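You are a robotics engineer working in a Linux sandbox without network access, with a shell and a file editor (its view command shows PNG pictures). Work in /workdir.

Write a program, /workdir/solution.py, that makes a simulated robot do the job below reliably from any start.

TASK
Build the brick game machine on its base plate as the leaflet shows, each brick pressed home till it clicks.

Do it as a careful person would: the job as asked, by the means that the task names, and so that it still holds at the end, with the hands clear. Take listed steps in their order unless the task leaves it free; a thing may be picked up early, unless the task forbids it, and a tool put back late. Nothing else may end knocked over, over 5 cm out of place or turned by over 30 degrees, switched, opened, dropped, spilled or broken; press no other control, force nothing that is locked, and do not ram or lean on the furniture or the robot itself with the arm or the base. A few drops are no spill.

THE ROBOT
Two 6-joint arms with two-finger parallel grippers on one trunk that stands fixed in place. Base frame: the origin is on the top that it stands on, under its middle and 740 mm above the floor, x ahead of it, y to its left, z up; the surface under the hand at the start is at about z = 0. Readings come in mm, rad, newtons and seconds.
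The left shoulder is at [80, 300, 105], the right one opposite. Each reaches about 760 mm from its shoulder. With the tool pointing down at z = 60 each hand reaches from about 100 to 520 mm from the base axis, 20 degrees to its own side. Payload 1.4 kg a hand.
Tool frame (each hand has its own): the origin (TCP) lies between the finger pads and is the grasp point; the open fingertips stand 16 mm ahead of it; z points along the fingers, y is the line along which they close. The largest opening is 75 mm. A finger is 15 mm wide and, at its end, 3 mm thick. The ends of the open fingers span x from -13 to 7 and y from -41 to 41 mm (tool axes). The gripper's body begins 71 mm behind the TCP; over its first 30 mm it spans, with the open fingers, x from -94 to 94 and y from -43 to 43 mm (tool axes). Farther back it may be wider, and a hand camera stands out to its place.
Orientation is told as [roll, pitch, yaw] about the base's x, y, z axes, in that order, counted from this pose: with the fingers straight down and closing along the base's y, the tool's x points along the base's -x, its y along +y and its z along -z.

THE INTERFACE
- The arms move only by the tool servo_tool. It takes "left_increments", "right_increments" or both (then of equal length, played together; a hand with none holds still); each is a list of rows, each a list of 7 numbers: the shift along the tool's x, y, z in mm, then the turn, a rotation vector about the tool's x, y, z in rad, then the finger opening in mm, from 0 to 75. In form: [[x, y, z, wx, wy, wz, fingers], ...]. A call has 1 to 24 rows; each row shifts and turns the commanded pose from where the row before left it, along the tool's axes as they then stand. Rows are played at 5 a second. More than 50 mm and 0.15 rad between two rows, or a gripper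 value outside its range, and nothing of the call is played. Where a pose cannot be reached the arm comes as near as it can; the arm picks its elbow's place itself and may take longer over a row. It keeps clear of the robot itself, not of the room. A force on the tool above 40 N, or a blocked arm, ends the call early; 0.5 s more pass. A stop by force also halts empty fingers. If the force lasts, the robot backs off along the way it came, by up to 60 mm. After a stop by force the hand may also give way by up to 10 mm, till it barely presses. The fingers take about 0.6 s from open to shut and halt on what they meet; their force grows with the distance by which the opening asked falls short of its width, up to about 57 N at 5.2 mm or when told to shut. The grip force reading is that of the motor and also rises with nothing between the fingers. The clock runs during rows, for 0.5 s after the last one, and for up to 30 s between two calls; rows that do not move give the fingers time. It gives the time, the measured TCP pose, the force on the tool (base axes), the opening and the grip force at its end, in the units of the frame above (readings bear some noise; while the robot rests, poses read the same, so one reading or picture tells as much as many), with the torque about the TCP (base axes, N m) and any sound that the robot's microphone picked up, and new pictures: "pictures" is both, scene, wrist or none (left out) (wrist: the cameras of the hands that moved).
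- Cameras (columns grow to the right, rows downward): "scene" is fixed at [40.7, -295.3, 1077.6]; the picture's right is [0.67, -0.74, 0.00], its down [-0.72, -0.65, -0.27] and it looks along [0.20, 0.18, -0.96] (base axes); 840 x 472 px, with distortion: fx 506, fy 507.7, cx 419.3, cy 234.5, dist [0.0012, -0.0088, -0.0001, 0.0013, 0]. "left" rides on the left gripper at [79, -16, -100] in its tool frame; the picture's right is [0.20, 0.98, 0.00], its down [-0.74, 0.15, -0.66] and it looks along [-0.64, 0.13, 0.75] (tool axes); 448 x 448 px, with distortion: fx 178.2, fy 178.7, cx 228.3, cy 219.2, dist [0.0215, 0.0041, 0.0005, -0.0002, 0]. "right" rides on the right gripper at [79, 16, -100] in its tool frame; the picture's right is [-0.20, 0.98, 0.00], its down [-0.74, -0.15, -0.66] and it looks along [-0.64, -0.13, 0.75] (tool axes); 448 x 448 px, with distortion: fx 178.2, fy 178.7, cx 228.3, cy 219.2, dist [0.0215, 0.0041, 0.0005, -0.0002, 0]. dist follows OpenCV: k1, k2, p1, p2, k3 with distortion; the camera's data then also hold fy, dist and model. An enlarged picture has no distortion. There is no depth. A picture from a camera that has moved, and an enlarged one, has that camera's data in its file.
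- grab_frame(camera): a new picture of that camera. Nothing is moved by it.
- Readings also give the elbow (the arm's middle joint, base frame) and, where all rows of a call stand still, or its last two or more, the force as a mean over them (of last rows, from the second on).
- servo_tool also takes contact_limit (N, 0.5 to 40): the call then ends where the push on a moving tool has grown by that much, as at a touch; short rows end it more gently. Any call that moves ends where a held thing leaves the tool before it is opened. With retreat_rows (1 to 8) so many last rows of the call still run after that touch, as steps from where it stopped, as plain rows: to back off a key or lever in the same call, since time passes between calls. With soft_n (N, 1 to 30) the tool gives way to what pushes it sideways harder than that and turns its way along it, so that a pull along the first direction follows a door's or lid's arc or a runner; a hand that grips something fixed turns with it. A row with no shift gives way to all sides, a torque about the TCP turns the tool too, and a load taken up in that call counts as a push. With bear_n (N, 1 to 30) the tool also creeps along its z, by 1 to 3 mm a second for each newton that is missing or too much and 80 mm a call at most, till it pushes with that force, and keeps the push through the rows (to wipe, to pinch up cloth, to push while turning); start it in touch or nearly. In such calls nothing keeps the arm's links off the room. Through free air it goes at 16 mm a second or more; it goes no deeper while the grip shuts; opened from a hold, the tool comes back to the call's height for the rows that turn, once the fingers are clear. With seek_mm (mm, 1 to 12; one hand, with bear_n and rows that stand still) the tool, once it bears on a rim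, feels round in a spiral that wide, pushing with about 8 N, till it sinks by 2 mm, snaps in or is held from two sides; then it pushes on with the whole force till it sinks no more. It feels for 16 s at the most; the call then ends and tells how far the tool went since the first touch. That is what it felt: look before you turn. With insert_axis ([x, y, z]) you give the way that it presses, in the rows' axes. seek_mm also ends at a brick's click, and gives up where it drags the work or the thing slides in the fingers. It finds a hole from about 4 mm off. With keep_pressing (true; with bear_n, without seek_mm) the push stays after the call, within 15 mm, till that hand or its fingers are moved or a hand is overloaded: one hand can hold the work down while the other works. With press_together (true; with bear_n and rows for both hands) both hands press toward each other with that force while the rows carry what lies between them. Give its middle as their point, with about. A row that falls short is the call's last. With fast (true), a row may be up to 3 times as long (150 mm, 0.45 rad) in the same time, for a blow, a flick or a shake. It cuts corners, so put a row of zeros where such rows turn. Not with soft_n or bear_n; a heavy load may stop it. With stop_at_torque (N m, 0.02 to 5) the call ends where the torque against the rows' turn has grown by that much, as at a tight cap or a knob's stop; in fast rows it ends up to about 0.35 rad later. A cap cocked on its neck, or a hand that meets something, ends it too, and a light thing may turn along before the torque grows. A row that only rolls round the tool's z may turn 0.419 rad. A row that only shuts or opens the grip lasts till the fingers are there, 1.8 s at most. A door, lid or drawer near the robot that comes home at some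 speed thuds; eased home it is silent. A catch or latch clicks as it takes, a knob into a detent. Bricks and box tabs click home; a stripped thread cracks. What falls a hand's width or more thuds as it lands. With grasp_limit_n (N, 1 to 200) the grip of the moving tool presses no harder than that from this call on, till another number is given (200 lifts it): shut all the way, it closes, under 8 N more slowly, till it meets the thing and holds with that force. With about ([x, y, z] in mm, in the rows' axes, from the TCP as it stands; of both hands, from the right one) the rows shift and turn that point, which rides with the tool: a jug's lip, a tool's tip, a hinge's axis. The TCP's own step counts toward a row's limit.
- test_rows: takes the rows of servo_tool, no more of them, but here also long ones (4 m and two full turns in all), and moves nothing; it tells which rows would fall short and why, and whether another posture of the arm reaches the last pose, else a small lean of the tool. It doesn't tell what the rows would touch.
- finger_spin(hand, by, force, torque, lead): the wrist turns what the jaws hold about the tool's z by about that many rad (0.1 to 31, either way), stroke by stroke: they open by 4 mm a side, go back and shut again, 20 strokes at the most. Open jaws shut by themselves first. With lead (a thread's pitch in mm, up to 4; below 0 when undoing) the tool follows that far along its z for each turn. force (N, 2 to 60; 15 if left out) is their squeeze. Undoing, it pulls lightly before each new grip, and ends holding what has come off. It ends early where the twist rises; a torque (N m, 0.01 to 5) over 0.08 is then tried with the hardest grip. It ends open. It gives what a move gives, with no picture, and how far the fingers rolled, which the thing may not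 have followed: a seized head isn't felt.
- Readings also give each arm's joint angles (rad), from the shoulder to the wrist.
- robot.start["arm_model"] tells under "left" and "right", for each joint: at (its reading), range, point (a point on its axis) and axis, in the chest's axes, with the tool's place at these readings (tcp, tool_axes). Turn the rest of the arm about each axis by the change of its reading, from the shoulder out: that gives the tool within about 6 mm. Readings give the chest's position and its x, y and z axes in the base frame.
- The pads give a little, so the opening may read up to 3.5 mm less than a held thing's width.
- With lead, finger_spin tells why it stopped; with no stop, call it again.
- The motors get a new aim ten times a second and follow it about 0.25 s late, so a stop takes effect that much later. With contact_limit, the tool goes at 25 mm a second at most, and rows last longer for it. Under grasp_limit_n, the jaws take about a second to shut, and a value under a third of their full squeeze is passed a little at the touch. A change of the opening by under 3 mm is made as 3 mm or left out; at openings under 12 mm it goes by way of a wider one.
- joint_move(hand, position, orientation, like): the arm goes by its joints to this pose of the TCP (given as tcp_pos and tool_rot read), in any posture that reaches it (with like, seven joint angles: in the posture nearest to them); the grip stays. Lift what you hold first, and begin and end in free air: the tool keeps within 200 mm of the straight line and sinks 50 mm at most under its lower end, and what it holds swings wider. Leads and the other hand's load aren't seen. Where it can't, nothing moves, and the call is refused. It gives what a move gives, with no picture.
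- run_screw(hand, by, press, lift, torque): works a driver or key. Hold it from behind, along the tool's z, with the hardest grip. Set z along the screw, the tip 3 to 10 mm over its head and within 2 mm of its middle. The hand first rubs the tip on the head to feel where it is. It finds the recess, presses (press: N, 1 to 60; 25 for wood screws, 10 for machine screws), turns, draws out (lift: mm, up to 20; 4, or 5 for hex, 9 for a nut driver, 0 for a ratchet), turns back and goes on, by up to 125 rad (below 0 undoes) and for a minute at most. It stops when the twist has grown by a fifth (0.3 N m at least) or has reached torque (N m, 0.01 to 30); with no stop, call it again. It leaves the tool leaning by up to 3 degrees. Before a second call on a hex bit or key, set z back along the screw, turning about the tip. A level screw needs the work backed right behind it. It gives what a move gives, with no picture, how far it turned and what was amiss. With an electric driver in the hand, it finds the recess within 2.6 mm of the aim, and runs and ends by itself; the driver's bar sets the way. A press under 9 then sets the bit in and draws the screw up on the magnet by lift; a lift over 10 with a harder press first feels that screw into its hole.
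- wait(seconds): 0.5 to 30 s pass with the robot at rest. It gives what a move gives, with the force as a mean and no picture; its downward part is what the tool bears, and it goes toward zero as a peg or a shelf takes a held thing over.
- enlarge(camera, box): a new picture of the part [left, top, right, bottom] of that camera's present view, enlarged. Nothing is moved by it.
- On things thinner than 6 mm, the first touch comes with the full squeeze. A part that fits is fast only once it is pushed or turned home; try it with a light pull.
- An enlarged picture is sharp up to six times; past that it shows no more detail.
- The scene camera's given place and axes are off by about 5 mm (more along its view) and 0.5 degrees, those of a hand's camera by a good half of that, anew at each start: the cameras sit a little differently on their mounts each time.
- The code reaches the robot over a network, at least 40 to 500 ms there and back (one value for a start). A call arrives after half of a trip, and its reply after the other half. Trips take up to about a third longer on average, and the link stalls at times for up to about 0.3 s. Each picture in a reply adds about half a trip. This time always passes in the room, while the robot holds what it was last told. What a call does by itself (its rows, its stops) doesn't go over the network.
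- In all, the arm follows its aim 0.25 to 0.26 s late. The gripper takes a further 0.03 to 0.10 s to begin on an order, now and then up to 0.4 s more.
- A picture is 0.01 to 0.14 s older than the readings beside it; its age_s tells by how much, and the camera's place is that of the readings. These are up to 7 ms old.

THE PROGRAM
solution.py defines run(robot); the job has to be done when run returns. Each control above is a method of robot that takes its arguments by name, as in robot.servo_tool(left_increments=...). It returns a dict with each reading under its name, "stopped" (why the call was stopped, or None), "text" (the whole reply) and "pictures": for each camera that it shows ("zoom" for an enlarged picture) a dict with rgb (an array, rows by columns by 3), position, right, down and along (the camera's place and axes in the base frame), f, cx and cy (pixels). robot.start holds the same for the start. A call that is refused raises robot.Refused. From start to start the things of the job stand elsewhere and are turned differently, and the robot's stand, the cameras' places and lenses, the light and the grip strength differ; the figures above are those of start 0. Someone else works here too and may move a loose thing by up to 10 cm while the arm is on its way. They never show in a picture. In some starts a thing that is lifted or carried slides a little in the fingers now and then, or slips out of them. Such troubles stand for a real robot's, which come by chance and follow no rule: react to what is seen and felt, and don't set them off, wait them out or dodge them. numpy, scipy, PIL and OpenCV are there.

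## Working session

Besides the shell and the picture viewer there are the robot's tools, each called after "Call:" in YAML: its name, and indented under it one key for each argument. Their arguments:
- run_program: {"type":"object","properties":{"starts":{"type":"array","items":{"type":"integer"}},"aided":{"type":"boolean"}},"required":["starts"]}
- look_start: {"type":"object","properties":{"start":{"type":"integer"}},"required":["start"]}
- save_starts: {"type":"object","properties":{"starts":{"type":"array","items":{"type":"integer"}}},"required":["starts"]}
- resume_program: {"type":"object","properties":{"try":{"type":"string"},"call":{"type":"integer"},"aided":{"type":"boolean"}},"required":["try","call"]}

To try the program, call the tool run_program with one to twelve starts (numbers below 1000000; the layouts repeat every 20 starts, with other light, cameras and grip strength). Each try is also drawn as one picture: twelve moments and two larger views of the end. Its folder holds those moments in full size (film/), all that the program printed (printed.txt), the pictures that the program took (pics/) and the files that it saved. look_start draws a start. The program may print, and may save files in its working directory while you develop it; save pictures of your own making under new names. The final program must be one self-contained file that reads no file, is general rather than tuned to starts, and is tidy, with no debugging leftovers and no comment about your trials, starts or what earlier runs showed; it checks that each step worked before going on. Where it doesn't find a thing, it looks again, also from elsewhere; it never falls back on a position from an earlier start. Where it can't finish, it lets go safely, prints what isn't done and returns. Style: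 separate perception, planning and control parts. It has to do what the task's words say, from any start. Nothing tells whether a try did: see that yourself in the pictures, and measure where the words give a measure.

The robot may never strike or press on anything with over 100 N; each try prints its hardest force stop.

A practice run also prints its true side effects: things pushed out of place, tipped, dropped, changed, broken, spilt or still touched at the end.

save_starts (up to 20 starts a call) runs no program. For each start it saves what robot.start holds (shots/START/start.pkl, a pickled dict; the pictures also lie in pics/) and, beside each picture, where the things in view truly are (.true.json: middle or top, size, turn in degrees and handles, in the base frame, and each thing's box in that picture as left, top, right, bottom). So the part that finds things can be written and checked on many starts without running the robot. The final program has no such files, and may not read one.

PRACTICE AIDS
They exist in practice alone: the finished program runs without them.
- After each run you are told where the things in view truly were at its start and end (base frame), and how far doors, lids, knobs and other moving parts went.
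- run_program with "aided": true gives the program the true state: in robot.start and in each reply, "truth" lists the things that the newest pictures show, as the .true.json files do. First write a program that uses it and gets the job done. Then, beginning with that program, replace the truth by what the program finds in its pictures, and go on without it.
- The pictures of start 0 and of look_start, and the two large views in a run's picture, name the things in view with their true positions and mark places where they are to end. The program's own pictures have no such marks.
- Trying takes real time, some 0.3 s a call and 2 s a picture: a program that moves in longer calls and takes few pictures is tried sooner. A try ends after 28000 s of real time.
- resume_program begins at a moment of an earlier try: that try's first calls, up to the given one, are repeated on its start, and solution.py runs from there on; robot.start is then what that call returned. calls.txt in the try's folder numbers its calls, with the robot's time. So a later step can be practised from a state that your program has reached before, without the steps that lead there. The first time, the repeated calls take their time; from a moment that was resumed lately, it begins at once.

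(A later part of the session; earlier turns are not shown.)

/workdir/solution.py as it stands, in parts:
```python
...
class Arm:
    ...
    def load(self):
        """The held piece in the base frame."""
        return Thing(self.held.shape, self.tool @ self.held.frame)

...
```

Call:
run_program:
  starts: [2,4,8,9,12,15,16,19]
  aided: true

```text
start 2: the program ran to its end; ended at 19 s after 10 calls; force stops 0; side effects: none; picture: runs/062_start2/film.png
truly, at the start (base frame, mm): grey base plate middle [340.0, -116.0, 14.0], turned -88.0 degrees; purple two-by-four brick middle [438.0, 128.0, 21.0], turned 87.0 degrees; purple two-by-four brick middle [443.0, 301.0, 18.0], turned 143.0 degrees; black two-by-two brick middle [330.0, -11.0, 21.0], turned 81.0 degrees; purple two-by-four brick middle [264.0, 306.0, 12.0], turned -3.0 degrees; purple one-by-two brick middle [303.0, -430.0, 21.0], turned -151.0 degrees; purple one-by-two brick middle [173.0, -194.0, 12.0], turned 88.0 degrees; purple two-by-four brick middle [457.0, -51.0, 21.0], turned -81.0 degrees; purple two-by-four brick middle [334.0, 63.0, 21.0], turned -70.0 degrees; teal two-by-four sloped brick middle [457.0, -388.0, 21.0], turned 108.0 degrees; black two-by-four building plate middle [396.0, -223.0, 14.0], turned -54.0 degrees; red round brick middle [100.0, 133.0, 12.0], turned -161.0 degrees; white one-by-two building plate middle [270.0, -219.0, 14.0], turned 167.0 degrees; teal two-by-four brick middle [340.0, -363.0, 21.0], turned 89.0 degrees; purple one-by-four brick middle [262.0, 21.0, 21.0], turned -29.0 degrees; yellow two-by-four brick middle [317.0, -500.0, 21.0], turned 134.0 degrees
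truly, at the end (base frame, mm): grey base plate middle [340.0, -116.0, 14.0], turned -88.0 degrees; purple two-by-four brick middle [438.0, 128.0, 21.0], turned 87.0 degrees; purple two-by-four brick middle [443.0, 301.0, 18.0], turned 143.0 degrees; black two-by-two brick middle [330.0, -11.0, 21.0], turned 81.0 degrees; purple two-by-four brick middle [264.0, 306.0, 12.0], turned -3.0 degrees; purple one-by-two brick middle [303.0, -430.0, 21.0], turned -151.0 degrees; purple one-by-two brick middle [173.0, -194.0, 12.0], turned 88.0 degrees; purple two-by-four brick middle [457.0, -51.0, 21.0], turned -81.0 degrees; purple two-by-four brick middle [334.0, 63.0, 21.0], turned -70.0 degrees; purple one-by-four brick middle [177.0, -380.0, 12.0], turned -40.0 degrees; black two-by-four building plate middle [396.0, -223.0, 14.0], turned -54.0 degrees; red round brick middle [100.0, 133.0, 12.0], turned -161.0 degrees; white one-by-two building plate middle [270.0, -219.0, 14.0], turned 167.0 degrees; teal two-by-four brick middle [340.0, -363.0, 21.0], turned 89.0 degrees; purple one-by-four brick middle [262.0, 21.0, 21.0], turned -29.0 degrees; yellow two-by-four brick middle [317.0, -500.0, 21.0], turned 134.0 degrees

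start 4: the program ran to its end; ended at 21 s after 10 calls; force stops 0; side effects: none; picture: runs/062_start4/film.png
truly, at the start (base frame, mm): grey base plate middle [381.0, -220.0, 14.0], turned -79.0 degrees; purple two-by-four brick middle [344.0, 196.0, 17.0], turned -180.0 degrees; purple two-by-four brick middle [508.0, 108.0, 21.0], turned -21.0 degrees; black two-by-two brick middle [340.0, 131.0, 21.0], turned 77.0 degrees; purple two-by-four brick middle [457.0, 201.0, 18.0], turned 73.0 degrees; purple one-by-two brick middle [94.0, -429.0, 12.0], turned 9.0 degrees; purple one-by-two brick middle [135.0, -310.0, 12.0], turned 59.0 degrees; purple two-by-four brick middle [489.0, -247.0, 21.0], turned -84.0 degrees; purple two-by-four brick middle [363.0, -84.0, 21.0], turned 48.0 degrees; purple one-by-four brick middle [151.0, -543.0, 12.0], turned 91.0 degrees; teal two-by-four sloped brick middle [418.0, -545.0, 21.0], turned -175.0 degrees; black two-by-four building plate middle [383.0, -462.0, 14.0], turned 125.0 degrees; red round brick middle [113.0, -54.0, 12.0], turned 41.0 degrees; white one-by-two building plate middle [154.0, -9.0, 5.0], turned -173.0 degrees; teal two-by-four brick middle [359.0, -343.0, 21.0], turned 89.0 degrees; yellow two-by-four brick middle [347.0, -557.0, 21.0], turned -9.0 degrees
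truly, at the end (base frame, mm): grey base plate middle [381.0, -220.0, 14.0], turned -79.0 degrees; purple two-by-four brick middle [344.0, 196.0, 17.0], turned -180.0 degrees; purple two-by-four brick middle [508.0, 108.0, 21.0], turned -21.0 degrees; black two-by-two brick middle [340.0, 131.0, 21.0], turned 77.0 degrees; purple two-by-four brick middle [457.0, 201.0, 18.0], turned 73.0 degrees; purple one-by-two brick middle [94.0, -429.0, 12.0], turned 9.0 degrees; purple one-by-two brick middle [135.0, -310.0, 12.0], turned 59.0 degrees; purple two-by-four brick middle [489.0, -247.0, 21.0], turned -84.0 degrees; purple two-by-four brick middle [363.0, -84.0, 21.0], turned 48.0 degrees; purple one-by-four brick middle [151.0, -543.0, 12.0], turned 91.0 degrees; teal two-by-four sloped brick middle [418.0, -545.0, 21.0], turned -175.0 degrees; black two-by-four building plate middle [383.0, -462.0, 14.0], turned 125.0 degrees; red round brick middle [113.0, -54.0, 12.0], turned 41.0 degrees; white one-by-two building plate middle [154.0, -9.0, 5.0], turned -173.0 degrees; teal two-by-four brick middle [359.0, -343.0, 21.0], turned 89.0 degrees; yellow two-by-four brick middle [347.0, -557.0, 21.0], turned -9.0 degrees

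start 8: the program ran to its end; ended at 22 s after 10 calls; force stops 0; side effects: none; picture: runs/062_start8/film.png
truly, at the start (base frame, mm): grey base plate middle [319.0, -134.0, 14.0], turned -124.0 degrees; purple two-by-four brick middle [472.0, 128.0, 21.0], turned 3.0 degrees; purple two-by-four brick middle [321.0, 280.0, 21.0], turned 137.0 degrees; black two-by-two brick middle [324.0, 108.0, 21.0], turned 136.0 degrees; purple two-by-four brick middle [388.0, 52.0, 21.0], turned -176.0 degrees; purple one-by-two brick middle [177.0, -350.0, 12.0], turned -33.0 degrees; purple one-by-two brick middle [250.0, -280.0, 21.0], turned -78.0 degrees; purple two-by-four brick middle [443.0, -38.0, 21.0], turned -151.0 degrees; purple two-by-four brick middle [213.0, 286.0, 16.0], turned 83.0 degrees; teal two-by-four sloped brick middle [314.0, -345.0, 21.0], turned 173.0 degrees; black two-by-four building plate middle [380.0, -431.0, 14.0], turned 173.0 degrees; red round brick middle [211.0, -101.0, 12.0], turned -55.0 degrees; white one-by-two building plate middle [187.0, -256.0, 5.0], turned -3.0 degrees; teal two-by-four brick middle [321.0, -266.0, 21.0], turned 93.0 degrees; purple one-by-four brick middle [216.0, 213.0, 19.0], turned 41.0 degrees; yellow two-by-four brick middle [471.0, -402.0, 21.0], turned -114.0 degrees
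truly, at the end (base frame, mm): grey base plate middle [319.0, -134.0, 14.0], turned -124.0 degrees; purple two-by-four brick middle [472.0, 128.0, 21.0], turned 3.0 degrees; purple two-by-four brick middle [321.0, 280.0, 21.0], turned 137.0 degrees; black two-by-two brick middle [324.0, 108.0, 21.0], turned 136.0 degrees; purple two-by-four brick middle [388.0, 52.0, 21.0], turned -176.0 degrees; purple one-by-two brick middle [177.0, -350.0, 12.0], turned -33.0 degrees; purple one-by-two brick middle [250.0, -280.0, 21.0], turned -78.0 degrees; purple two-by-four brick middle [443.0, -38.0, 21.0], turned -151.0 degrees; purple two-by-four brick middle [213.0, 286.0, 16.0], turned 83.0 degrees; teal two-by-four sloped brick middle [314.0, -345.0, 21.0], turned 173.0 degrees; red round brick middle [211.0, -101.0, 12.0], turned -55.0 degrees; white one-by-two building plate middle [187.0, -256.0, 5.0], turned -3.0 degrees; teal two-by-four brick middle [321.0, -266.0, 21.0], turned 93.0 degrees; purple one-by-four brick middle [216.0, 213.0, 19.0], turned 41.0 degrees; yellow two-by-four brick middle [471.0, -402.0, 21.0], turned -114.0 degrees; purple two-by-four building plate middle [423.0, 297.0, 12.0], turned -109.0 degrees

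start 9: the program ran to its end; ended at 21 s after 10 calls; force stops 0; side effects: none; picture: runs/062_start9/film.png
truly, at the start (base frame, mm): grey base plate middle [362.0, -28.0, 14.0], turned 39.0 degrees; purple two-by-four brick middle [371.0, 323.0, 21.0], turned 16.0 degrees; purple two-by-four brick middle [473.0, 171.0, 21.0], turned 75.0 degrees; black two-by-two brick middle [367.0, 101.0, 21.0], turned -92.0 degrees; purple two-by-four brick middle [523.0, 305.0, 21.0], turned 62.0 degrees; purple one-by-two brick middle [243.0, -346.0, 21.0], turned -141.0 degrees; purple one-by-two brick middle [191.0, -85.0, 12.0], turned -126.0 degrees; purple two-by-four brick middle [513.0, -108.0, 21.0], turned -97.0 degrees; purple two-by-four brick middle [326.0, 210.0, 21.0], turned 168.0 degrees; purple one-by-four brick middle [207.0, -430.0, 17.0], turned 130.0 degrees; teal two-by-four sloped brick middle [410.0, -349.0, 21.0], turned -46.0 degrees; black two-by-four building plate middle [406.0, -166.0, 14.0], turned 74.0 degrees; red round brick middle [135.0, 144.0, 12.0], turned -172.0 degrees; white one-by-two building plate middle [138.0, -135.0, 5.0], turned -75.0 degrees; teal two-by-four brick middle [318.0, -173.0, 21.0], turned 155.0 degrees; purple one-by-four brick middle [179.0, 106.0, 12.0], turned -170.0 degrees
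truly, at the end (base frame, mm): grey base plate middle [362.0, -28.0, 14.0], turned 39.0 degrees; purple two-by-four brick middle [371.0, 323.0, 21.0], turned 16.0 degrees; purple two-by-four brick middle [473.0, 171.0, 21.0], turned 75.0 degrees; black two-by-two brick middle [367.0, 101.0, 21.0], turned -92.0 degrees; purple two-by-four brick middle [523.0, 305.0, 21.0], turned 62.0 degrees; purple one-by-two brick middle [243.0, -346.0, 21.0], turned -141.0 degrees; purple one-by-two brick middle [191.0, -85.0, 12.0], turned -126.0 degrees; purple two-by-four brick middle [513.0, -108.0, 21.0], turned -97.0 degrees; purple two-by-four brick middle [326.0, 210.0, 21.0], turned 168.0 degrees; purple one-by-four brick middle [207.0, -430.0, 17.0], turned 130.0 degrees; teal two-by-four sloped brick middle [410.0, -349.0, 21.0], turned -46.0 degrees; black two-by-four building plate middle [406.0, -166.0, 14.0], turned 74.0 degrees; red round brick middle [135.0, 144.0, 12.0], turned -172.0 degrees; white one-by-two building plate middle [138.0, -135.0, 5.0], turned -75.0 degrees; teal two-by-four brick middle [318.0, -173.0, 21.0], turned 155.0 degrees; purple one-by-four brick middle [179.0, 106.0, 12.0], turned -170.0 degrees

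start 12: the program ran to its end; ended at 21 s after 10 calls; force stops 0; side effects: none; picture: runs/062_start12/film.png
truly, at the start (base frame, mm): grey base plate middle [336.0, -84.0, 14.0], turned 91.0 degrees; purple two-by-four brick middle [383.0, 24.0, 21.0], turned -68.0 degrees; purple two-by-four brick middle [371.0, 117.0, 21.0], turned 85.0 degrees; black two-by-two brick middle [385.0, -165.0, 21.0], turned -162.0 degrees; purple two-by-four brick middle [459.0, 239.0, 21.0], turned -48.0 degrees; purple one-by-two brick middle [243.0, -485.0, 21.0], turned -126.0 degrees; purple one-by-two brick middle [232.0, -82.0, 21.0], turned 88.0 degrees; purple two-by-four brick middle [458.0, -121.0, 21.0], turned -173.0 degrees; purple two-by-four brick middle [322.0, 104.0, 21.0], turned 92.0 degrees; purple one-by-four brick middle [146.0, -349.0, 12.0], turned -105.0 degrees; teal two-by-four sloped brick middle [396.0, -444.0, 21.0], turned 95.0 degrees; black two-by-four building plate middle [472.0, -405.0, 14.0], turned -63.0 degrees; red round brick middle [144.0, 189.0, 12.0], turned 52.0 degrees; white one-by-two building plate middle [237.0, -131.0, 14.0], turned -157.0 degrees; teal two-by-four brick middle [321.0, -266.0, 21.0], turned 93.0 degrees; purple one-by-four brick middle [124.0, 78.0, 12.0], turned 135.0 degrees
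truly, at the end (base frame, mm): grey base plate middle [336.0, -84.0, 14.0], turned 91.0 degrees; purple two-by-four brick middle [383.0, 24.0, 21.0], turned -68.0 degrees; purple two-by-four brick middle [371.0, 117.0, 21.0], turned 85.0 degrees; black two-by-two brick middle [385.0, -165.0, 21.0], turned -162.0 degrees; purple two-by-four brick middle [459.0, 239.0, 21.0], turned -48.0 degrees; purple one-by-two brick middle [243.0, -485.0, 21.0], turned -126.0 degrees; purple one-by-two brick middle [232.0, -82.0, 21.0], turned 88.0 degrees; purple two-by-four brick middle [458.0, -121.0, 21.0], turned -173.0 degrees; purple two-by-four brick middle [322.0, 104.0, 21.0], turned 92.0 degrees; teal two-by-four sloped brick middle [396.0, -444.0, 21.0], turned 95.0 degrees; black two-by-four building plate middle [472.0, -405.0, 14.0], turned -63.0 degrees; red round brick middle [144.0, 189.0, 12.0], turned 52.0 degrees; white one-by-two building plate middle [237.0, -131.0, 14.0], turned -157.0 degrees; teal two-by-four brick middle [321.0, -266.0, 21.0], turned 93.0 degrees; purple one-by-four brick middle [124.0, 78.0, 12.0], turned 135.0 degrees; yellow two-by-four brick middle [311.0, -191.0, 21.0], turned -168.0 degrees

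start 15: the program ran to its end; ended at 23 s after 11 calls; force stops 0; side effects: none; picture: runs/062_start15/film.png
truly, at the start (base frame, mm): grey base plate middle [349.0, 38.0, 14.0], turned 94.0 degrees; purple two-by-four brick middle [529.0, 269.0, 20.0], turned -13.0 degrees; purple two-by-four brick middle [385.0, 379.0, 21.0], turned -17.0 degrees; black two-by-two brick middle [372.0, 125.0, 21.0], turned 55.0 degrees; purple two-by-four brick middle [383.0, 282.0, 21.0], turned 41.0 degrees; purple one-by-two brick middle [288.0, -392.0, 21.0], turned 28.0 degrees; purple one-by-two brick middle [156.0, 140.0, 12.0], turned -151.0 degrees; purple two-by-four brick middle [460.0, -23.0, 21.0], turned -61.0 degrees; purple two-by-four brick middle [398.0, 186.0, 21.0], turned -167.0 degrees; purple one-by-four brick middle [228.0, -357.0, 21.0], turned -99.0 degrees; teal two-by-four sloped brick middle [317.0, -291.0, 21.0], turned -5.0 degrees; black two-by-four building plate middle [360.0, -176.0, 14.0], turned -143.0 degrees; red round brick middle [141.0, 232.0, 12.0], turned -72.0 degrees; white one-by-two building plate middle [187.0, 0.0, 5.0], turned -112.0 degrees; teal two-by-four brick middle [370.0, -258.0, 21.0], turned -80.0 degrees; purple one-by-four brick middle [217.0, 193.0, 19.0], turned 22.0 degrees
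truly, at the end (base frame, mm): grey base plate middle [349.0, 38.0, 14.0], turned 94.0 degrees; purple two-by-four brick middle [529.0, 269.0, 20.0], turned -13.0 degrees; purple two-by-four brick middle [385.0, 379.0, 21.0], turned -17.0 degrees; black two-by-two brick middle [372.0, 125.0, 21.0], turned 55.0 degrees; purple two-by-four brick middle [383.0, 282.0, 21.0], turned 41.0 degrees; purple one-by-two brick middle [288.0, -392.0, 21.0], turned 28.0 degrees; purple one-by-two brick middle [156.0, 140.0, 12.0], turned -151.0 degrees; purple two-by-four brick middle [460.0, -23.0, 21.0], turned -61.0 degrees; purple two-by-four brick middle [398.0, 186.0, 21.0], turned -167.0 degrees; purple one-by-four brick middle [228.0, -357.0, 21.0], turned -99.0 degrees; teal two-by-four sloped brick middle [317.0, -291.0, 21.0], turned -5.0 degrees; black two-by-four building plate middle [360.0, -176.0, 14.0], turned -143.0 degrees; red round brick middle [141.0, 232.0, 12.0], turned -72.0 degrees; white one-by-two building plate middle [187.0, 0.0, 5.0], turned -112.0 degrees; teal two-by-four brick middle [370.0, -258.0, 21.0], turned -80.0 degrees; purple one-by-four brick middle [217.0, 193.0, 19.0], turned 22.0 degrees

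start 16: the program ran to its end; ended at 20 s after 10 calls; force stops 0; side effects: none; picture: runs/062_start16/film.png
truly, at the start (base frame, mm): grey base plate middle [265.0, -69.0, 14.0], turned -111.0 degrees; purple two-by-four brick middle [398.0, 352.0, 17.0], turned 9.0 degrees; purple two-by-four brick middle [277.0, 342.0, 19.0], turned 125.0 degrees; black two-by-two brick middle [274.0, -167.0, 21.0], turned -117.0 degrees; purple two-by-four brick middle [465.0, 215.0, 21.0], turned -3.0 degrees; purple one-by-two brick middle [211.0, -308.0, 21.0], turned -97.0 degrees; purple one-by-two brick middle [161.0, -268.0, 17.0], turned 149.0 degrees; purple two-by-four brick middle [409.0, 101.0, 21.0], turned 129.0 degrees; purple two-by-four brick middle [272.0, 154.0, 21.0], turned 92.0 degrees; purple one-by-four brick middle [154.0, -437.0, 8.0], turned 78.0 degrees; teal two-by-four sloped brick middle [434.0, -305.0, 21.0], turned 84.0 degrees; black two-by-four building plate middle [286.0, -331.0, 14.0], turned 91.0 degrees; red round brick middle [147.0, 53.0, 8.0], turned 88.0 degrees; white one-by-two building plate middle [165.0, -5.0, 11.0], turned 132.0 degrees; teal two-by-four brick middle [371.0, -404.0, 21.0], turned -123.0 degrees; purple one-by-four brick middle [131.0, 103.0, 12.0], turned 3.0 degrees
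truly, at the end (base frame, mm): grey base plate middle [265.0, -69.0, 14.0], turned -111.0 degrees; purple two-by-four brick middle [398.0, 352.0, 17.0], turned 9.0 degrees; purple two-by-four brick middle [277.0, 342.0, 19.0], turned 125.0 degrees; black two-by-two brick middle [274.0, -167.0, 21.0], turned -117.0 degrees; purple two-by-four brick middle [465.0, 215.0, 21.0], turned -3.0 degrees; purple one-by-two brick middle [211.0, -308.0, 21.0], turned -97.0 degrees; purple one-by-two brick middle [161.0, -268.0, 17.0], turned 149.0 degrees; purple two-by-four brick middle [409.0, 101.0, 21.0], turned 129.0 degrees; purple two-by-four brick middle [272.0, 154.0, 21.0], turned 92.0 degrees; black two-by-four building plate middle [286.0, -331.0, 14.0], turned 91.0 degrees; red round brick middle [147.0, 53.0, 8.0], turned 88.0 degrees; white one-by-two building plate middle [165.0, -5.0, 11.0], turned 132.0 degrees; teal two-by-four brick middle [371.0, -404.0, 21.0], turned -123.0 degrees; purple one-by-four brick middle [131.0, 103.0, 12.0], turned 3.0 degrees; yellow two-by-four brick middle [353.0, -194.0, 21.0], turned -41.0 degrees; purple two-by-four building plate middle [188.0, 345.0, 12.0], turned -102.0 degrees

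start 19: the program ran to its end; ended at 24 s after 11 calls; force stops 0; side effects: none; picture: runs/062_start19/film.png
truly, at the start (base frame, mm): grey base plate middle [366.0, 6.0, 14.0], turned 68.0 degrees; purple two-by-four brick middle [426.0, 350.0, 21.0], turned -15.0 degrees; purple two-by-four brick middle [238.0, 382.0, 21.0], turned 162.0 degrees; black two-by-two brick middle [313.0, 110.0, 21.0], turned 118.0 degrees; purple two-by-four brick middle [500.0, 312.0, 21.0], turned -110.0 degrees; purple one-by-two brick middle [302.0, -390.0, 21.0], turned -2.0 degrees; purple one-by-two brick middle [240.0, 25.0, 21.0], turned 174.0 degrees; purple two-by-four brick middle [508.0, 31.0, 21.0], turned 114.0 degrees; purple two-by-four brick middle [322.0, 204.0, 21.0], turned 92.0 degrees; purple one-by-four brick middle [209.0, -234.0, 12.0], turned -86.0 degrees; teal two-by-four sloped brick middle [319.0, -286.0, 21.0], turned -26.0 degrees; black two-by-four building plate middle [466.0, -260.0, 14.0], turned 15.0 degrees; red round brick middle [114.0, 186.0, 12.0], turned 128.0 degrees; white one-by-two building plate middle [170.0, -126.0, 5.0], turned -71.0 degrees; teal two-by-four brick middle [363.0, -165.0, 21.0], turned -78.0 degrees; purple one-by-four brick middle [239.0, 129.0, 21.0], turned -125.0 degrees
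truly, at the end (base frame, mm): grey base plate middle [366.0, 6.0, 14.0], turned 68.0 degrees; purple two-by-four brick middle [426.0, 350.0, 21.0], turned -15.0 degrees; purple two-by-four brick middle [238.0, 382.0, 21.0], turned 162.0 degrees; black two-by-two brick middle [313.0, 110.0, 21.0], turned 118.0 degrees; purple two-by-four brick middle [500.0, 312.0, 21.0], turned -110.0 degrees; purple one-by-two brick middle [302.0, -390.0, 21.0], turned -2.0 degrees; purple one-by-two brick middle [240.0, 25.0, 21.0], turned 174.0 degrees; purple two-by-four brick middle [508.0, 31.0, 21.0], turned 114.0 degrees; purple two-by-four brick middle [322.0, 204.0, 21.0], turned 92.0 degrees; purple one-by-four brick middle [209.0, -234.0, 12.0], turned -86.0 degrees; teal two-by-four sloped brick middle [319.0, -286.0, 21.0], turned -26.0 degrees; black two-by-four building plate middle [466.0, -260.0, 14.0], turned 15.0 degrees; red round brick middle [114.0, 186.0, 12.0], turned 128.0 degrees; white one-by-two building plate middle [170.0, -126.0, 5.0], turned -71.0 degrees; teal two-by-four brick middle [363.0, -165.0, 21.0], turned -78.0 degrees; purple one-by-four brick middle [239.0, 129.0, 21.0], turned -125.0 degrees
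```

```bash
cd /workdir && cp tmp/final_061.py solution.py && cat > tmp/leaf.py <<'E'
import glob,json,cv2,numpy as np
y0s={2:-116,4:-220,8:-134,9:-28,12:-84,15:38,16:-69,19:6}
rows=[]
for s,y0 in y0s.items():
    ims=[]
    for f in sorted(glob.glob(f'runs/062_start{s}/pics/*zoom.png')):
        c=json.load(open(f[:-4]+'.json'));im=cv2.imread(f)
        X,Y=np.meshgrid(np.arange(860,480,-.5),np.arange(y0+320,y0-320,-.5),indexing='ij')
        P=np.stack([X,Y,0*X],-1)-c['position']
        z=P@c['along'];u=P@c['right']/z*c['f']+c['cx'];v=P@c['down']/z*c['f']+c['cy']
        w=cv2.remap(im,u.astype('f'),v.astype('f'),cv2.INTER_CUBIC)
        cv2.imwrite(f'tmp/leaf_{s}_{len(ims)}.png',w)
        ims.append(cv2.resize(w,(256,152),interpolation=cv2.INTER_AREA))
    while len(ims)<3: ims.append(ims[0]*0)
    rows.append(np.hstack(ims[:3]))
cv2.imwrite('tmp/a.png',np.hstack([np.vstack(rows[:4]),np.vstack(rows[4:])]))
E
ls runs/062_start2/pics; python3 tmp/leaf.py
```

```text
000_left.json
000_left.png
000_right.json
000_right.png
000_scene.json
000_scene.png
006_zoom.json
006_zoom.png
008_zoom.json
008_zoom.png
013_zoom.json
013_zoom.png
```

View /workdir/tmp/a.png

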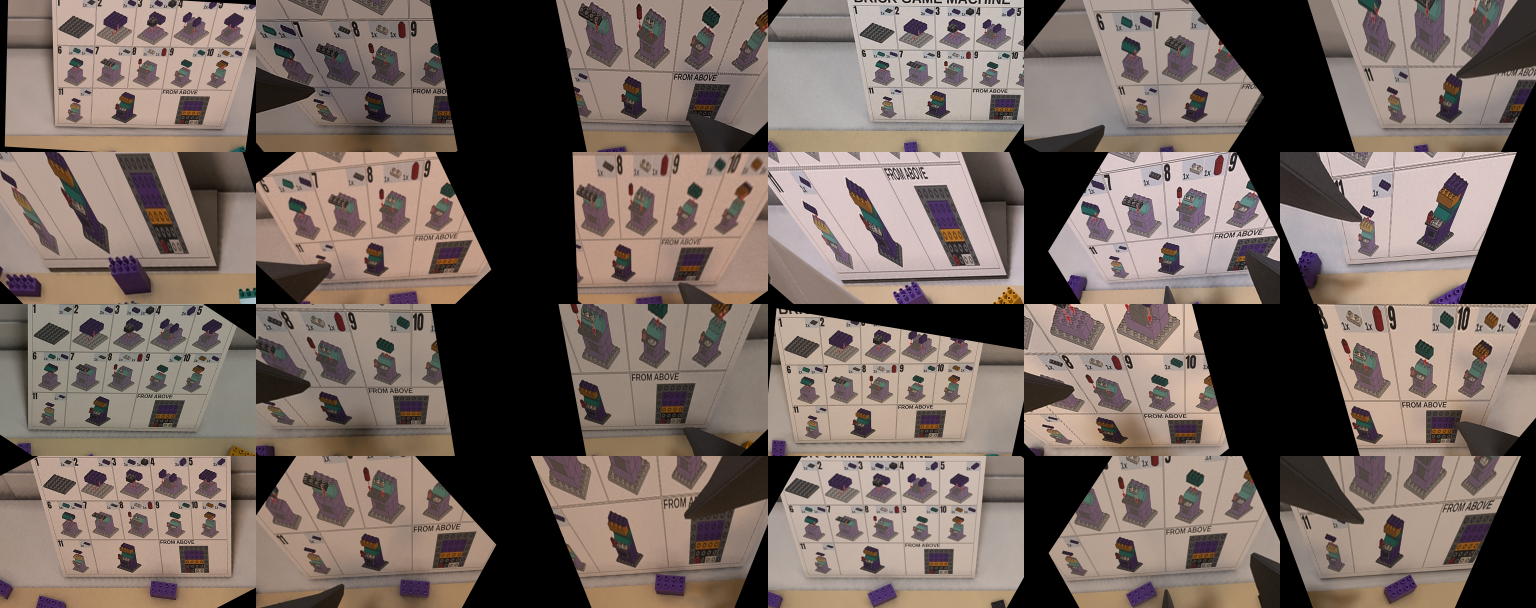

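```bash
cd /workdir && python3 - <<'E'
import cv2,numpy as np
box={2:(520,420,1130,660),4:(230,0,950,560),8:(380,420,1000,660),9:(560,390,1170,630),12:(700,400,1280,640),15:(380,40,1150,640),16:(430,460,1050,700),19:(450,440,1070,680)}
ims=[]
for s,(l,t,r,b) in box.items():
    im=cv2.resize(cv2.imread(f'tmp/leaf_{s}_0.png')[t:b,l:r],(700,280),interpolation=cv2.INTER_CUBIC)
    im=np.clip(im*(225/np.percentile(im,80)),0,255).astype('u1')
    cv2.putText(im,str(s),(2,20),0,.7,(0,0,255),2)
    ims.append(im)
cv2.imwrite('tmp/a.png',np.vstack([np.hstack(ims[i:i+2]) for i in range(0,8,2)]))
E
```

```text
(no output)
```

View /workdir/tmp/a.png

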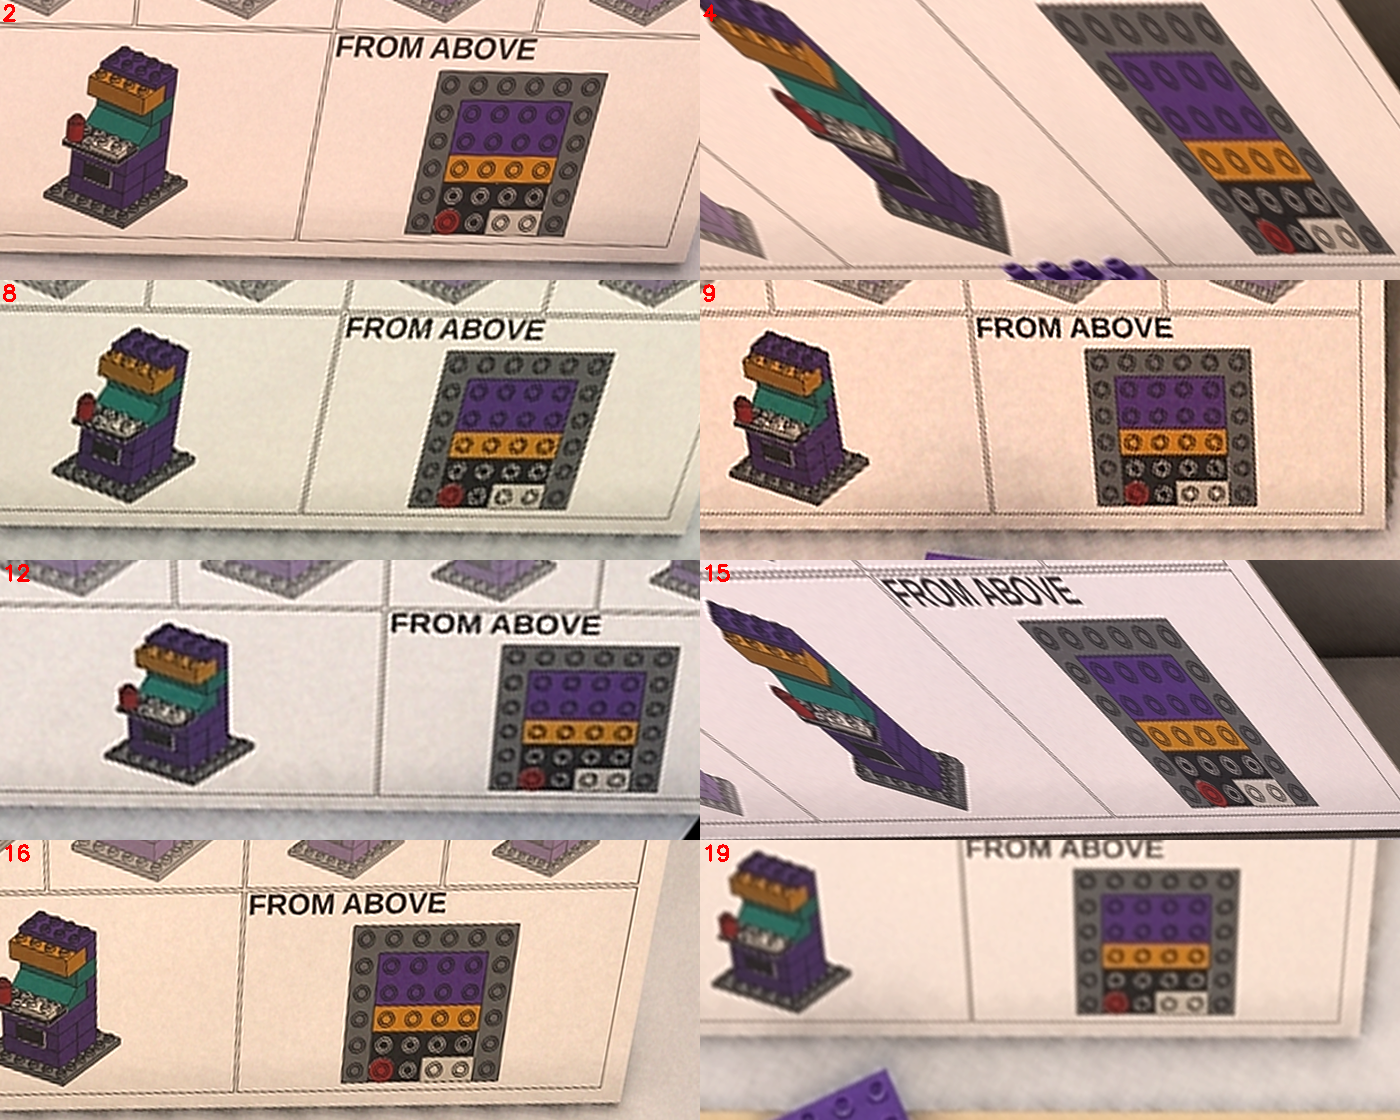

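```bash
cd /workdir && cat src/70_handling.py src/75_seating.py
```

```text
# =============================================================================
# Control: taking a piece and setting it down
# =============================================================================

def confirm_piece(station, arm, piece):
    """Measures the piece from above. If it is not as planned for, the surroundings are looked at anew."""
    view = arm.look(piece.extremes, 28)
    found = [thing for thing in pieces_in(view, station.world.board, station.obstacles(), [piece.kind])
             if thing.score > 0.6 and norm(thing.centre - piece.centre) < 40]
    seen = min(found, key=lambda thing: norm(thing.centre - piece.centre), default=None)
    if seen is None or seen.kind is piece.kind and (piece.seen_closely and seen.score < piece.score
                                                    or seen.frame[2, 2] < -0.9 < piece.frame[2, 2]):
        kept = refit(view.picture(), piece, spread(5, 0.06, piece.shape.centre), [station.world.model])
        seen = kept if kept.score > GOOD_FIT + 0.08 else seen
    if seen and seen.kind is piece.kind:
        frame = nearest_equal(piece.kind, seen.frame, piece.frame)
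        if norm(seen.centre - piece.centre) < 18 and norm(twist_between(piece.frame, frame)[3:]) < 0.2:
            piece.frame = frame
            return
    station.world.pieces.remove(piece)
    if seen:
        seen.seen_closely = True
        station.world.renew([seen])
    else:
        station.look_around(piece.centre, piece.kind)
    raise Setback(f"the {piece.kind.name} does not lie as it was seen before")


def close_in(arm, piece, grasp, model):
    """Brings the open fingers around the piece. For a shallow grasp they feel their way down at the end."""
    tool, tips = piece.frame @ grasp.tool, shift(TIP * Z)
    upward = unit(Z - tool[2, 1] * tool[:3, 1])
    above = shift(upward * (piece.extremes[:, 2].max() - tip_corners(tool)[:, 2].min() + 3)) @ tool
    shallow = grasp.on_studs or piece.kind.height == PLATE_HEIGHT
    hover = 4.5 * (shallow and arm.chain.swings_steeply(piece.centre))
    arm.fingers = grasp.opening
    arm.slide(above)
    arm.align(tips, above @ tips, tolerances(1.5 if grasp.on_studs else 2.5, 4, 0.03, 0.03))
    if not grasp.on_studs:
        arm.slide(shift((2 + hover) * Z) @ tool)
    tolerance = tolerances(0.7, 2, 0.02, 0.02) if grasp.on_studs else tolerances(1.2, 2, 0.02, 0.03)
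    for leniency in (1.3, 1.3, 1.6, 2, 3):
        seen = refit_loose(arm.look(piece.extremes).picture(), piece, model)
        if seen.score < FAIR_FIT:
            raise Setback(f"the {piece.kind.name} was lost from sight")
        piece.frame = seen.frame
        if within_tolerance(arm.misalignment(tips, piece.frame @ grasp.tool @ tips, tolerance, hover)[0], leniency):
            break
        arm.align(tips, piece.frame @ grasp.tool @ tips, tolerance, hover, 5)
    else:
        raise Setback(f"the fingers did not come into line with the {piece.kind.name}")
    if hover:
        arm.swing(TIP * Z, apply(piece.frame @ grasp.tool, TIP * Z)[2] - 3.5)
        arm.relax()
    elif shallow:
        arm.align(tips, shift(-1.5 * Z) @ piece.frame @ grasp.tool @ tips, tolerances(2, 0.8, 0.04, 0.05), tries=3)


def squared(held, grasp):
    """The held piece's pose, turned and slid so that the gripped faces lie flat on the pads."""
    frame = shift(PADS) @ turn(np.cross(held.frame[:3, :3] @ grasp.across, Y)) @ shift(-PADS) @ held.frame
    return shift(-Y * apply(frame, held.kind.centre)[1]) @ frame


def measure_hold(arm, picture, in_front=()):
    """Measures how the piece sits in the fingers, and tells whether the picture shows that."""
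    if not arm.has_load:
        raise Setback(f"the {arm.held.kind.name} is not in the fingers")
    flat = not arm.grasp.on_studs and arm.opening < arm.grasp.width + 1
    frame = squared(arm.held, arm.grasp) if flat else arm.held.frame
    piece, axes, pads = Thing(arm.held.shape, arm.tool @ frame), frame[:3, :3].T, apply(inverse(frame), PADS)
    seen = refit(picture, piece, spread([1, 0.5, 0.7], [0.01, 0.03, 0.02], pads, axes), in_front)
    if seen.score < max(arm.held.score - 0.08, GOOD_FIT):
        turns = np.maximum([0.04, 0.2, 0.06], 0.4 * norm(arm.grasp.skew))
        seen = max(seen, refit(picture, piece, spread([4, 1, 4], turns, pads, axes), in_front), key=lambda thing: thing.score)
    if seen.score >= FAIR_FIT:
        arm.held = Thing(seen.shape, inverse(arm.tool) @ seen.frame, min(seen.score, 0.8))
    return seen.score >= FAIR_FIT


def pick_up(station, move):
    arm, piece, grasp, space = move.arm, move.piece, move.grasp, station.space(move.arm)
    above = arm.posture(shift(STANDOFF * Z) @ piece.frame @ grasp.tool)
    roomy = space.room_clearance(above, FULL_OPENING) > 12 and space.own_clearance(above, FULL_OPENING) > 25
    station.travel(arm, above, FULL_OPENING if roomy else grasp.opening)
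    confirm_piece(station, arm, piece)
    close_in(arm, piece, grasp, station.world.model)
    arm.grip(0)
    if not -3 < arm.opening - grasp.width < 1 + 22 * norm(grasp.skew):
        raise Setback(f"the fingers closed to {arm.opening:.0f} mm on the {piece.kind.name}")
    station.world.pieces.remove(piece)
    arm.held, arm.grasp = Thing(piece.shape, inverse(arm.tool) @ piece.frame, 0.8), grasp
    if arm.opening < grasp.width + 1:
        arm.held.frame = squared(arm.held, grasp)
    arm.rise(STANDOFF)
    if not measure_hold(arm, arm.look(arm.load.extremes).picture()):
        raise Setback(f"the {piece.kind.name} sits askew in the fingers")


def set_down(station, arm, spots):
    """Lays the held piece on the first of the spots that the arm can serve, and looks how it came to lie."""
    shape, opening = arm.held.shape, min(arm.opening + 12, FULL_OPENING)
    tool = station.space(arm).release_pose(arm.held, opening, spots)
    if tool is None:
        raise Setback(f"there is no place to set the {shape.kind.name} down")
    station.travel(arm, arm.posture(shift(30 * Z) @ tool))
    arm.slide(shift(3 * Z) @ tool)
    arm.swing(arm.held.centre, apply(tool, arm.held.centre)[2] - 1.5)
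    arm.relax()
    piece, arm.held = Thing(shape, arm.tool @ arm.held.frame), None
    station.world.pieces.append(piece)
    arm.grip(opening)
    arm.rise(STANDOFF)
    arm.grip(FULL_OPENING)
    found = pieces_in(arm.look(piece.extremes, 28), station.world.board, station.obstacles(), [shape.kind])
    found = [thing for thing in found if thing.score > 0.6 and thing.kind is shape.kind and thing.coincides(piece, 30)]
    station.world.pieces.remove(piece)
    station.world.renew(found)
    if not found:
        station.look_around(piece.centre, shape.kind)


# =============================================================================
# Control: pressing a piece home
# =============================================================================

class Seating:
    """Brings the held piece over its studs by sight, sets it on them and presses till it clicks."""

    PLAY = 0.5  # between neighbouring pieces
    NUDGES = 11
    TRIES = 12

    def __init__(self, station, arm, part, target):
        self.station, self.arm, self.part, self.target = station, arm, part, target
        self.model = station.world.model
        self.studs = apply(inverse(target) @ part.frame, engaged_studs(part))
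        self.open_side = away_from_neighbours(part, self.model.shape.parts)
        self.away = np.round(self.open_side @ target[:3, :2])
        self.ranging = Ranging(arm.calibration.mount[:3, 3])
        self.miss = None     # the twist from the seat to the piece, as last seen
        self.found = None    # where the seat was before the piece came near
        self.level = np.inf  # the seat's height while the model stands on the board
        self.sunk = 0.0      # how far the last push took the piece down
        self.clings = False  # whether the model has risen with the piece
        self.touches = False  # whether the piece was last seen on the model
        self.drifts = []     # how far each landing ended from where it was foreseen
        self.hover = 3.2     # how high over the studs the piece is lined up
        self.heard = len(arm.sounds)

    @property
    def tolerance(self):
        reach, is_round = self.part.kind.half[0], self.part.kind.form == "round"
        return tolerances(0.4, 0.7 * self.hover, 0.45 / max(reach, 25), 0.1 if is_round else 0.3 / reach)

    @property
    def seat(self):
        return self.model.frame @ self.target

    def observe(self, widely=False):
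        """Measures model and piece in one picture. Down on its studs, the piece may be hidden by its neighbours."""
        arm, kind, reach = self.arm, self.part.kind, 100 if widely else 22
        near_seat = apply(self.target, box([*-kind.half - reach, -reach], [*kind.half + reach, 0]))
        near_seat = apply(self.model.frame, np.clip(near_seat, self.model.shape.extremes.min(0), self.model.shape.extremes.max(0)))
        picture = arm.look(np.r_[arm.load.extremes, near_seat], 14 if widely else 4).picture()
        seen = refit_model(picture, self.model, self.target[:3, 3], widely, [arm.load])
        if seen.score < GOOD_FIT and not widely:
            return self.observe(True)
        if seen.score < GOOD_FIT:
            raise ModelMoved("the model is not where it was")
        self.model.frame, self.model.score = seen.frame, seen.score
        self.miss = twist_between(self.seat, arm.load.frame)
        if measure_hold(arm, picture, [self.model]):
            arm.held.frame = self.ranging.steadied(arm.held)
            self.miss = twist_between(self.seat, arm.load.frame)
        elif self.miss[2] > STUD_HEIGHT + 1:
            raise Setback(f"the {kind.name} sits askew in the fingers")
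        self.clings |= self.seat[2, 3] > self.level + 2.5 and self.miss[2] < STUD_HEIGHT

    def over_studs(self):
        return norm(self.miss[:2]) < 3 and self.miss[2] > -2.5 and norm(self.miss[3:5]) < 0.15

    def astray(self):
        return self.miss is None or self.miss[2] > 15

    def clicked(self):
        return self.arm.sounds[self.heard:][-1:] == ["click"]

    def engaged(self):
        deep = self.miss[2] < 1.3 or self.sunk > 0.9 and self.miss[2] < STUD_HEIGHT - 1
        return self.over_studs() and (deep or self.clings)

    def approach(self):
        """Comes down a little away from the pieces that stand beside the seat."""
        arm, aside = self.arm, 5.0 * self.open_side

        def waiting(height):
            return self.model.frame @ shift(aside + height * Z) @ self.target

        if self.miss is not None:
            arm.rise(12)
        self.station.travel(arm, arm.posture(waiting(30) @ inverse(arm.held.frame)))
        self.observe(True)
        if self.found is None:
            self.found = self.seat[:2, 3]
        if aside.any() or norm(self.miss[:2]) > 10:
            arm.align(arm.held.frame, waiting(30), tolerances(2, 5, 0.03, 0.03))
        arm.slide(waiting(13) @ inverse(arm.held.frame))
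        arm.align(arm.held.frame, waiting(STUD_HEIGHT), tolerances(2, 5, 0.03, 0.03), 13 - STUD_HEIGHT, 3)
        arm.swing(arm.held.frame[:3, 3], waiting(STUD_HEIGHT + self.hover + 0.5)[2, 3])

    def arc(self):
        """The twist, in the seat's axes, by which the piece moves for each mm that the shoulder raises it."""
        shoulder = self.arm.chain.jacobian(self.arm.q, self.arm.held.frame[:3, 3])[:, 1]
        return (shoulder.reshape(2, 3) @ self.seat[:3, :3]).ravel() / shoulder[2]

    def landing(self, offset):
        """The pose on the studs' tops. It leans back, as the shoulder will tip the piece while it goes down."""
        return twisted(self.seat, np.r_[offset, STUD_HEIGHT, 0.6 * STUD_HEIGHT * self.arc()[3:]])

    def clear_of_neighbours(self, offset):
        """The nearest offset above which the piece can wait on the shoulder's arc without pushing a neighbour."""
        waiting = offset + (self.miss[2] - STUD_HEIGHT) * self.arc()[:2]
        return offset + self.away * np.maximum(-self.away * waiting - self.PLAY, 0)

    def land(self, offset):
        """Nudges the piece over its studs and lowers it onto them, unless it is caught high above them."""
        arm, offset = self.arm, offset - np.sum(self.drifts, 0) / (len(self.drifts) + 0.7)
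        for nudges, leniency in enumerate(np.geomspace(1, 2.5, self.NUDGES + 1)):
            self.observe()
            self.touches = self.miss[2] < STUD_HEIGHT
            if self.astray() and nudges > 1:
                return
            if norm(self.seat[:2, 3] - self.found) > 15:
                raise Setback(f"the {self.part.kind.name} pushes the model along")
            self.level, aim = min(self.level, self.seat[2, 3] + 0.5), self.clear_of_neighbours(offset)
            error, effect = arm.misalignment(arm.held.frame, self.landing(aim), self.tolerance, self.hover)
            as_before = self.drifts and not nudges
            if within_tolerance(error, leniency) and not as_before or self.engaged() or nudges == self.NUDGES:
                break
            arm.nudge(error, effect)
        foreseen, self.touches = aim - (error * self.tolerance)[:2] @ self.seat[:2, :2], True
        self.lower()
        arm.ease()
        self.observe()
        self.drifts.append(np.clip(self.miss[:2] - foreseen, -1.5, 1.5))

    def lower(self):
        touch = min(self.seat[2, 3], self.level + 1) + min(self.miss[2], STUD_HEIGHT)
        self.arm.swing(self.arm.held.frame[:3, 3], touch - 1.2, gently=juts_out(self.part))

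    def lift_off(self):
        """Raises the piece for another landing, only a little if the shoulder's arc leads into a neighbour."""
        self.hover = max(1.5, self.PLAY / max(self.PLAY / self.hover, *(-self.away * self.arc()[:2])))
        self.arm.swing_up(self.hover + 0.5)

    def enough(self, patience):
        """The force at which to give up on a piece that does not sink. One below the studs' tops gets more of it."""
        height, jutting = self.miss[2], juts_out(self.part)
        if jutting and height > STUD_HEIGHT - 0.3:
            return 3 + 0.7 * patience
        patience += 4 * (0.8 < height < STUD_HEIGHT - 0.9)
        return 2.5 + 2.4 * len(self.studs) + patience * (0.5 if jutting else 2)

    def push(self, patience):
        """Presses harder step by step, to one step past the click or until the piece sinks no more or not at all."""
        arm, heard, touch = self.arm, len(self.arm.sounds), None
        for force in rising_forces(self.part):
            before, clicked = self.miss[2], "click" in arm.sounds[heard:]
            arm.press(apply(arm.held.frame, self.studs.mean(0)), force)
            strained = norm(arm.force) > 33
            arm.ease()
            self.observe()
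            touch = self.miss[2] if touch is None else touch
            self.sunk = touch - self.miss[2]
            stalled = before - self.miss[2] < 0.15 and (self.sunk < 0.4 or self.miss[2] < 0.8) and force >= self.enough(patience)
            if clicked or stalled or strained or "pop" in arm.sounds[heard:] or not self.over_studs():
                return

    def feel_distance(self):
        """A piece that did not go on rests on the studs' tops, which tells how far from the camera it is."""
        arm, lowest = self.arm, apply(twisted(pose(), self.miss), self.studs)[:, 2].min()
        arm.held.frame = self.ranging.felt_higher(arm.held, 0.9 * np.clip(STUD_HEIGHT - lowest, -2, 2), arm.tool[2, :3])
        self.miss = twist_between(self.seat, arm.load.frame)

    def caught(self):
        """Whether the piece is on its studs in spite of a setback, so that lifting it would lift the model."""
        if self.clicked() or not self.touches:
            return self.touches
        self.arm.relax()
        self.arm.swing_up(6)
        self.observe(True)
        if self.engaged():
            self.lower()
        return self.engaged()

    def let_go(self):
        arm, space = self.arm, self.station.space(self.arm)
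        openings = [min(arm.grasp.width + play, FULL_OPENING) for play in (16, 12, 9, 6)]
        arm.held, self.model.shape = None, self.model.shape.plus(self.part)
        arm.relax()
        arm.grip(next((opening for opening in openings if space.clearance(arm.q, opening) > 1), openings[-1]))
        arm.swing_up(7)
        arm.rise(23)

    def put_on(self):
        arm, failures = self.arm, []
        for _ in range(self.TRIES):
            if self.astray():
                self.approach()
            self.sunk, self.heard, offset = 0.0, len(arm.sounds), likeliest_offset(failures)
            self.land(offset)
            if self.engaged() or norm(self.miss[:2] - offset) < 1.2 and not self.astray():
                self.push(len(failures))
                if self.engaged() or self.clicked() and self.miss[2] < STUD_HEIGHT / 2:
                    return
                if not self.over_studs():
                    raise ModelMoved("the model gave way")
                if "pop" in arm.sounds[self.heard:]:
                    raise Setback("a part of the model has come loose")
                self.feel_distance()
                failures.append(self.miss[:2])
                arm.relax()
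            self.lift_off()
        raise Setback(f"the {self.part.kind.name} does not go onto its studs")

    def run(self):
        """Leaves the piece on its studs with the hand above it."""
        try:
            self.put_on()
        except Setback:
            if not (self.arm.has_load and self.caught()):
                raise
        self.let_go()


def press_with_fingertips(station, spot):
    """Presses on a spot with the shut fingers, harder step by step up to a sound, and once more unless it juts out."""
    model = station.world.model
    options = [(arm, station.space(arm).fingertip_pose(apply(model.frame, spot.top), heading(model.frame @ spot.part.frame)))
               for arm in station.working_arm_first()]
    arm, tool = next(((arm, tool) for arm, tool in options if tool is not None), (None, None))
    if arm is None:
        return
    tool, tip = inverse(model.frame) @ tool, shift(apply(inverse(tool) @ model.frame, spot.top))
    station.travel(arm, arm.posture(model.frame @ shift(20 * Z) @ tool), 30)
    seen = refit_model(arm.look(model.extremes).picture(), model, spot.top, True)
    if seen.score < GOOD_FIT:
        raise ModelMoved("the model is not where it was")
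    model.frame = seen.frame
    arm.grip(0)
    arm.slide(model.frame @ shift(8 * Z) @ tool)
    arm.align(tip, model.frame @ tool @ tip, tolerances(1.0, 2.5, 0.06, 0.06), 4.0)
    heard = len(arm.sounds)
    arm.swing(tip[:3, 3], apply(model.frame, spot.top)[2] - 0.8)
    for force in spot.forces:
        sounded = arm.sounds[heard:]
        arm.press(tip[:3, 3], force)
        if sounded or juts_out(spot.part) and arm.sounds[heard:] or norm(arm.force) > HARDEST_PRESS:
            break
    arm.relax()
    arm.swing(tip[:3, 3], apply(model.frame, spot.top)[2] + 5)
    arm.rise(18)
```

```bash
cd /workdir && cmp solution.py tmp/final_061.py && echo "final file in place"; grep -n -i -E "truth|open\(|imwrite|pickle|\bstart [0-9]|trial|debug|TODO" solution.py
```

```text
final file in place
```

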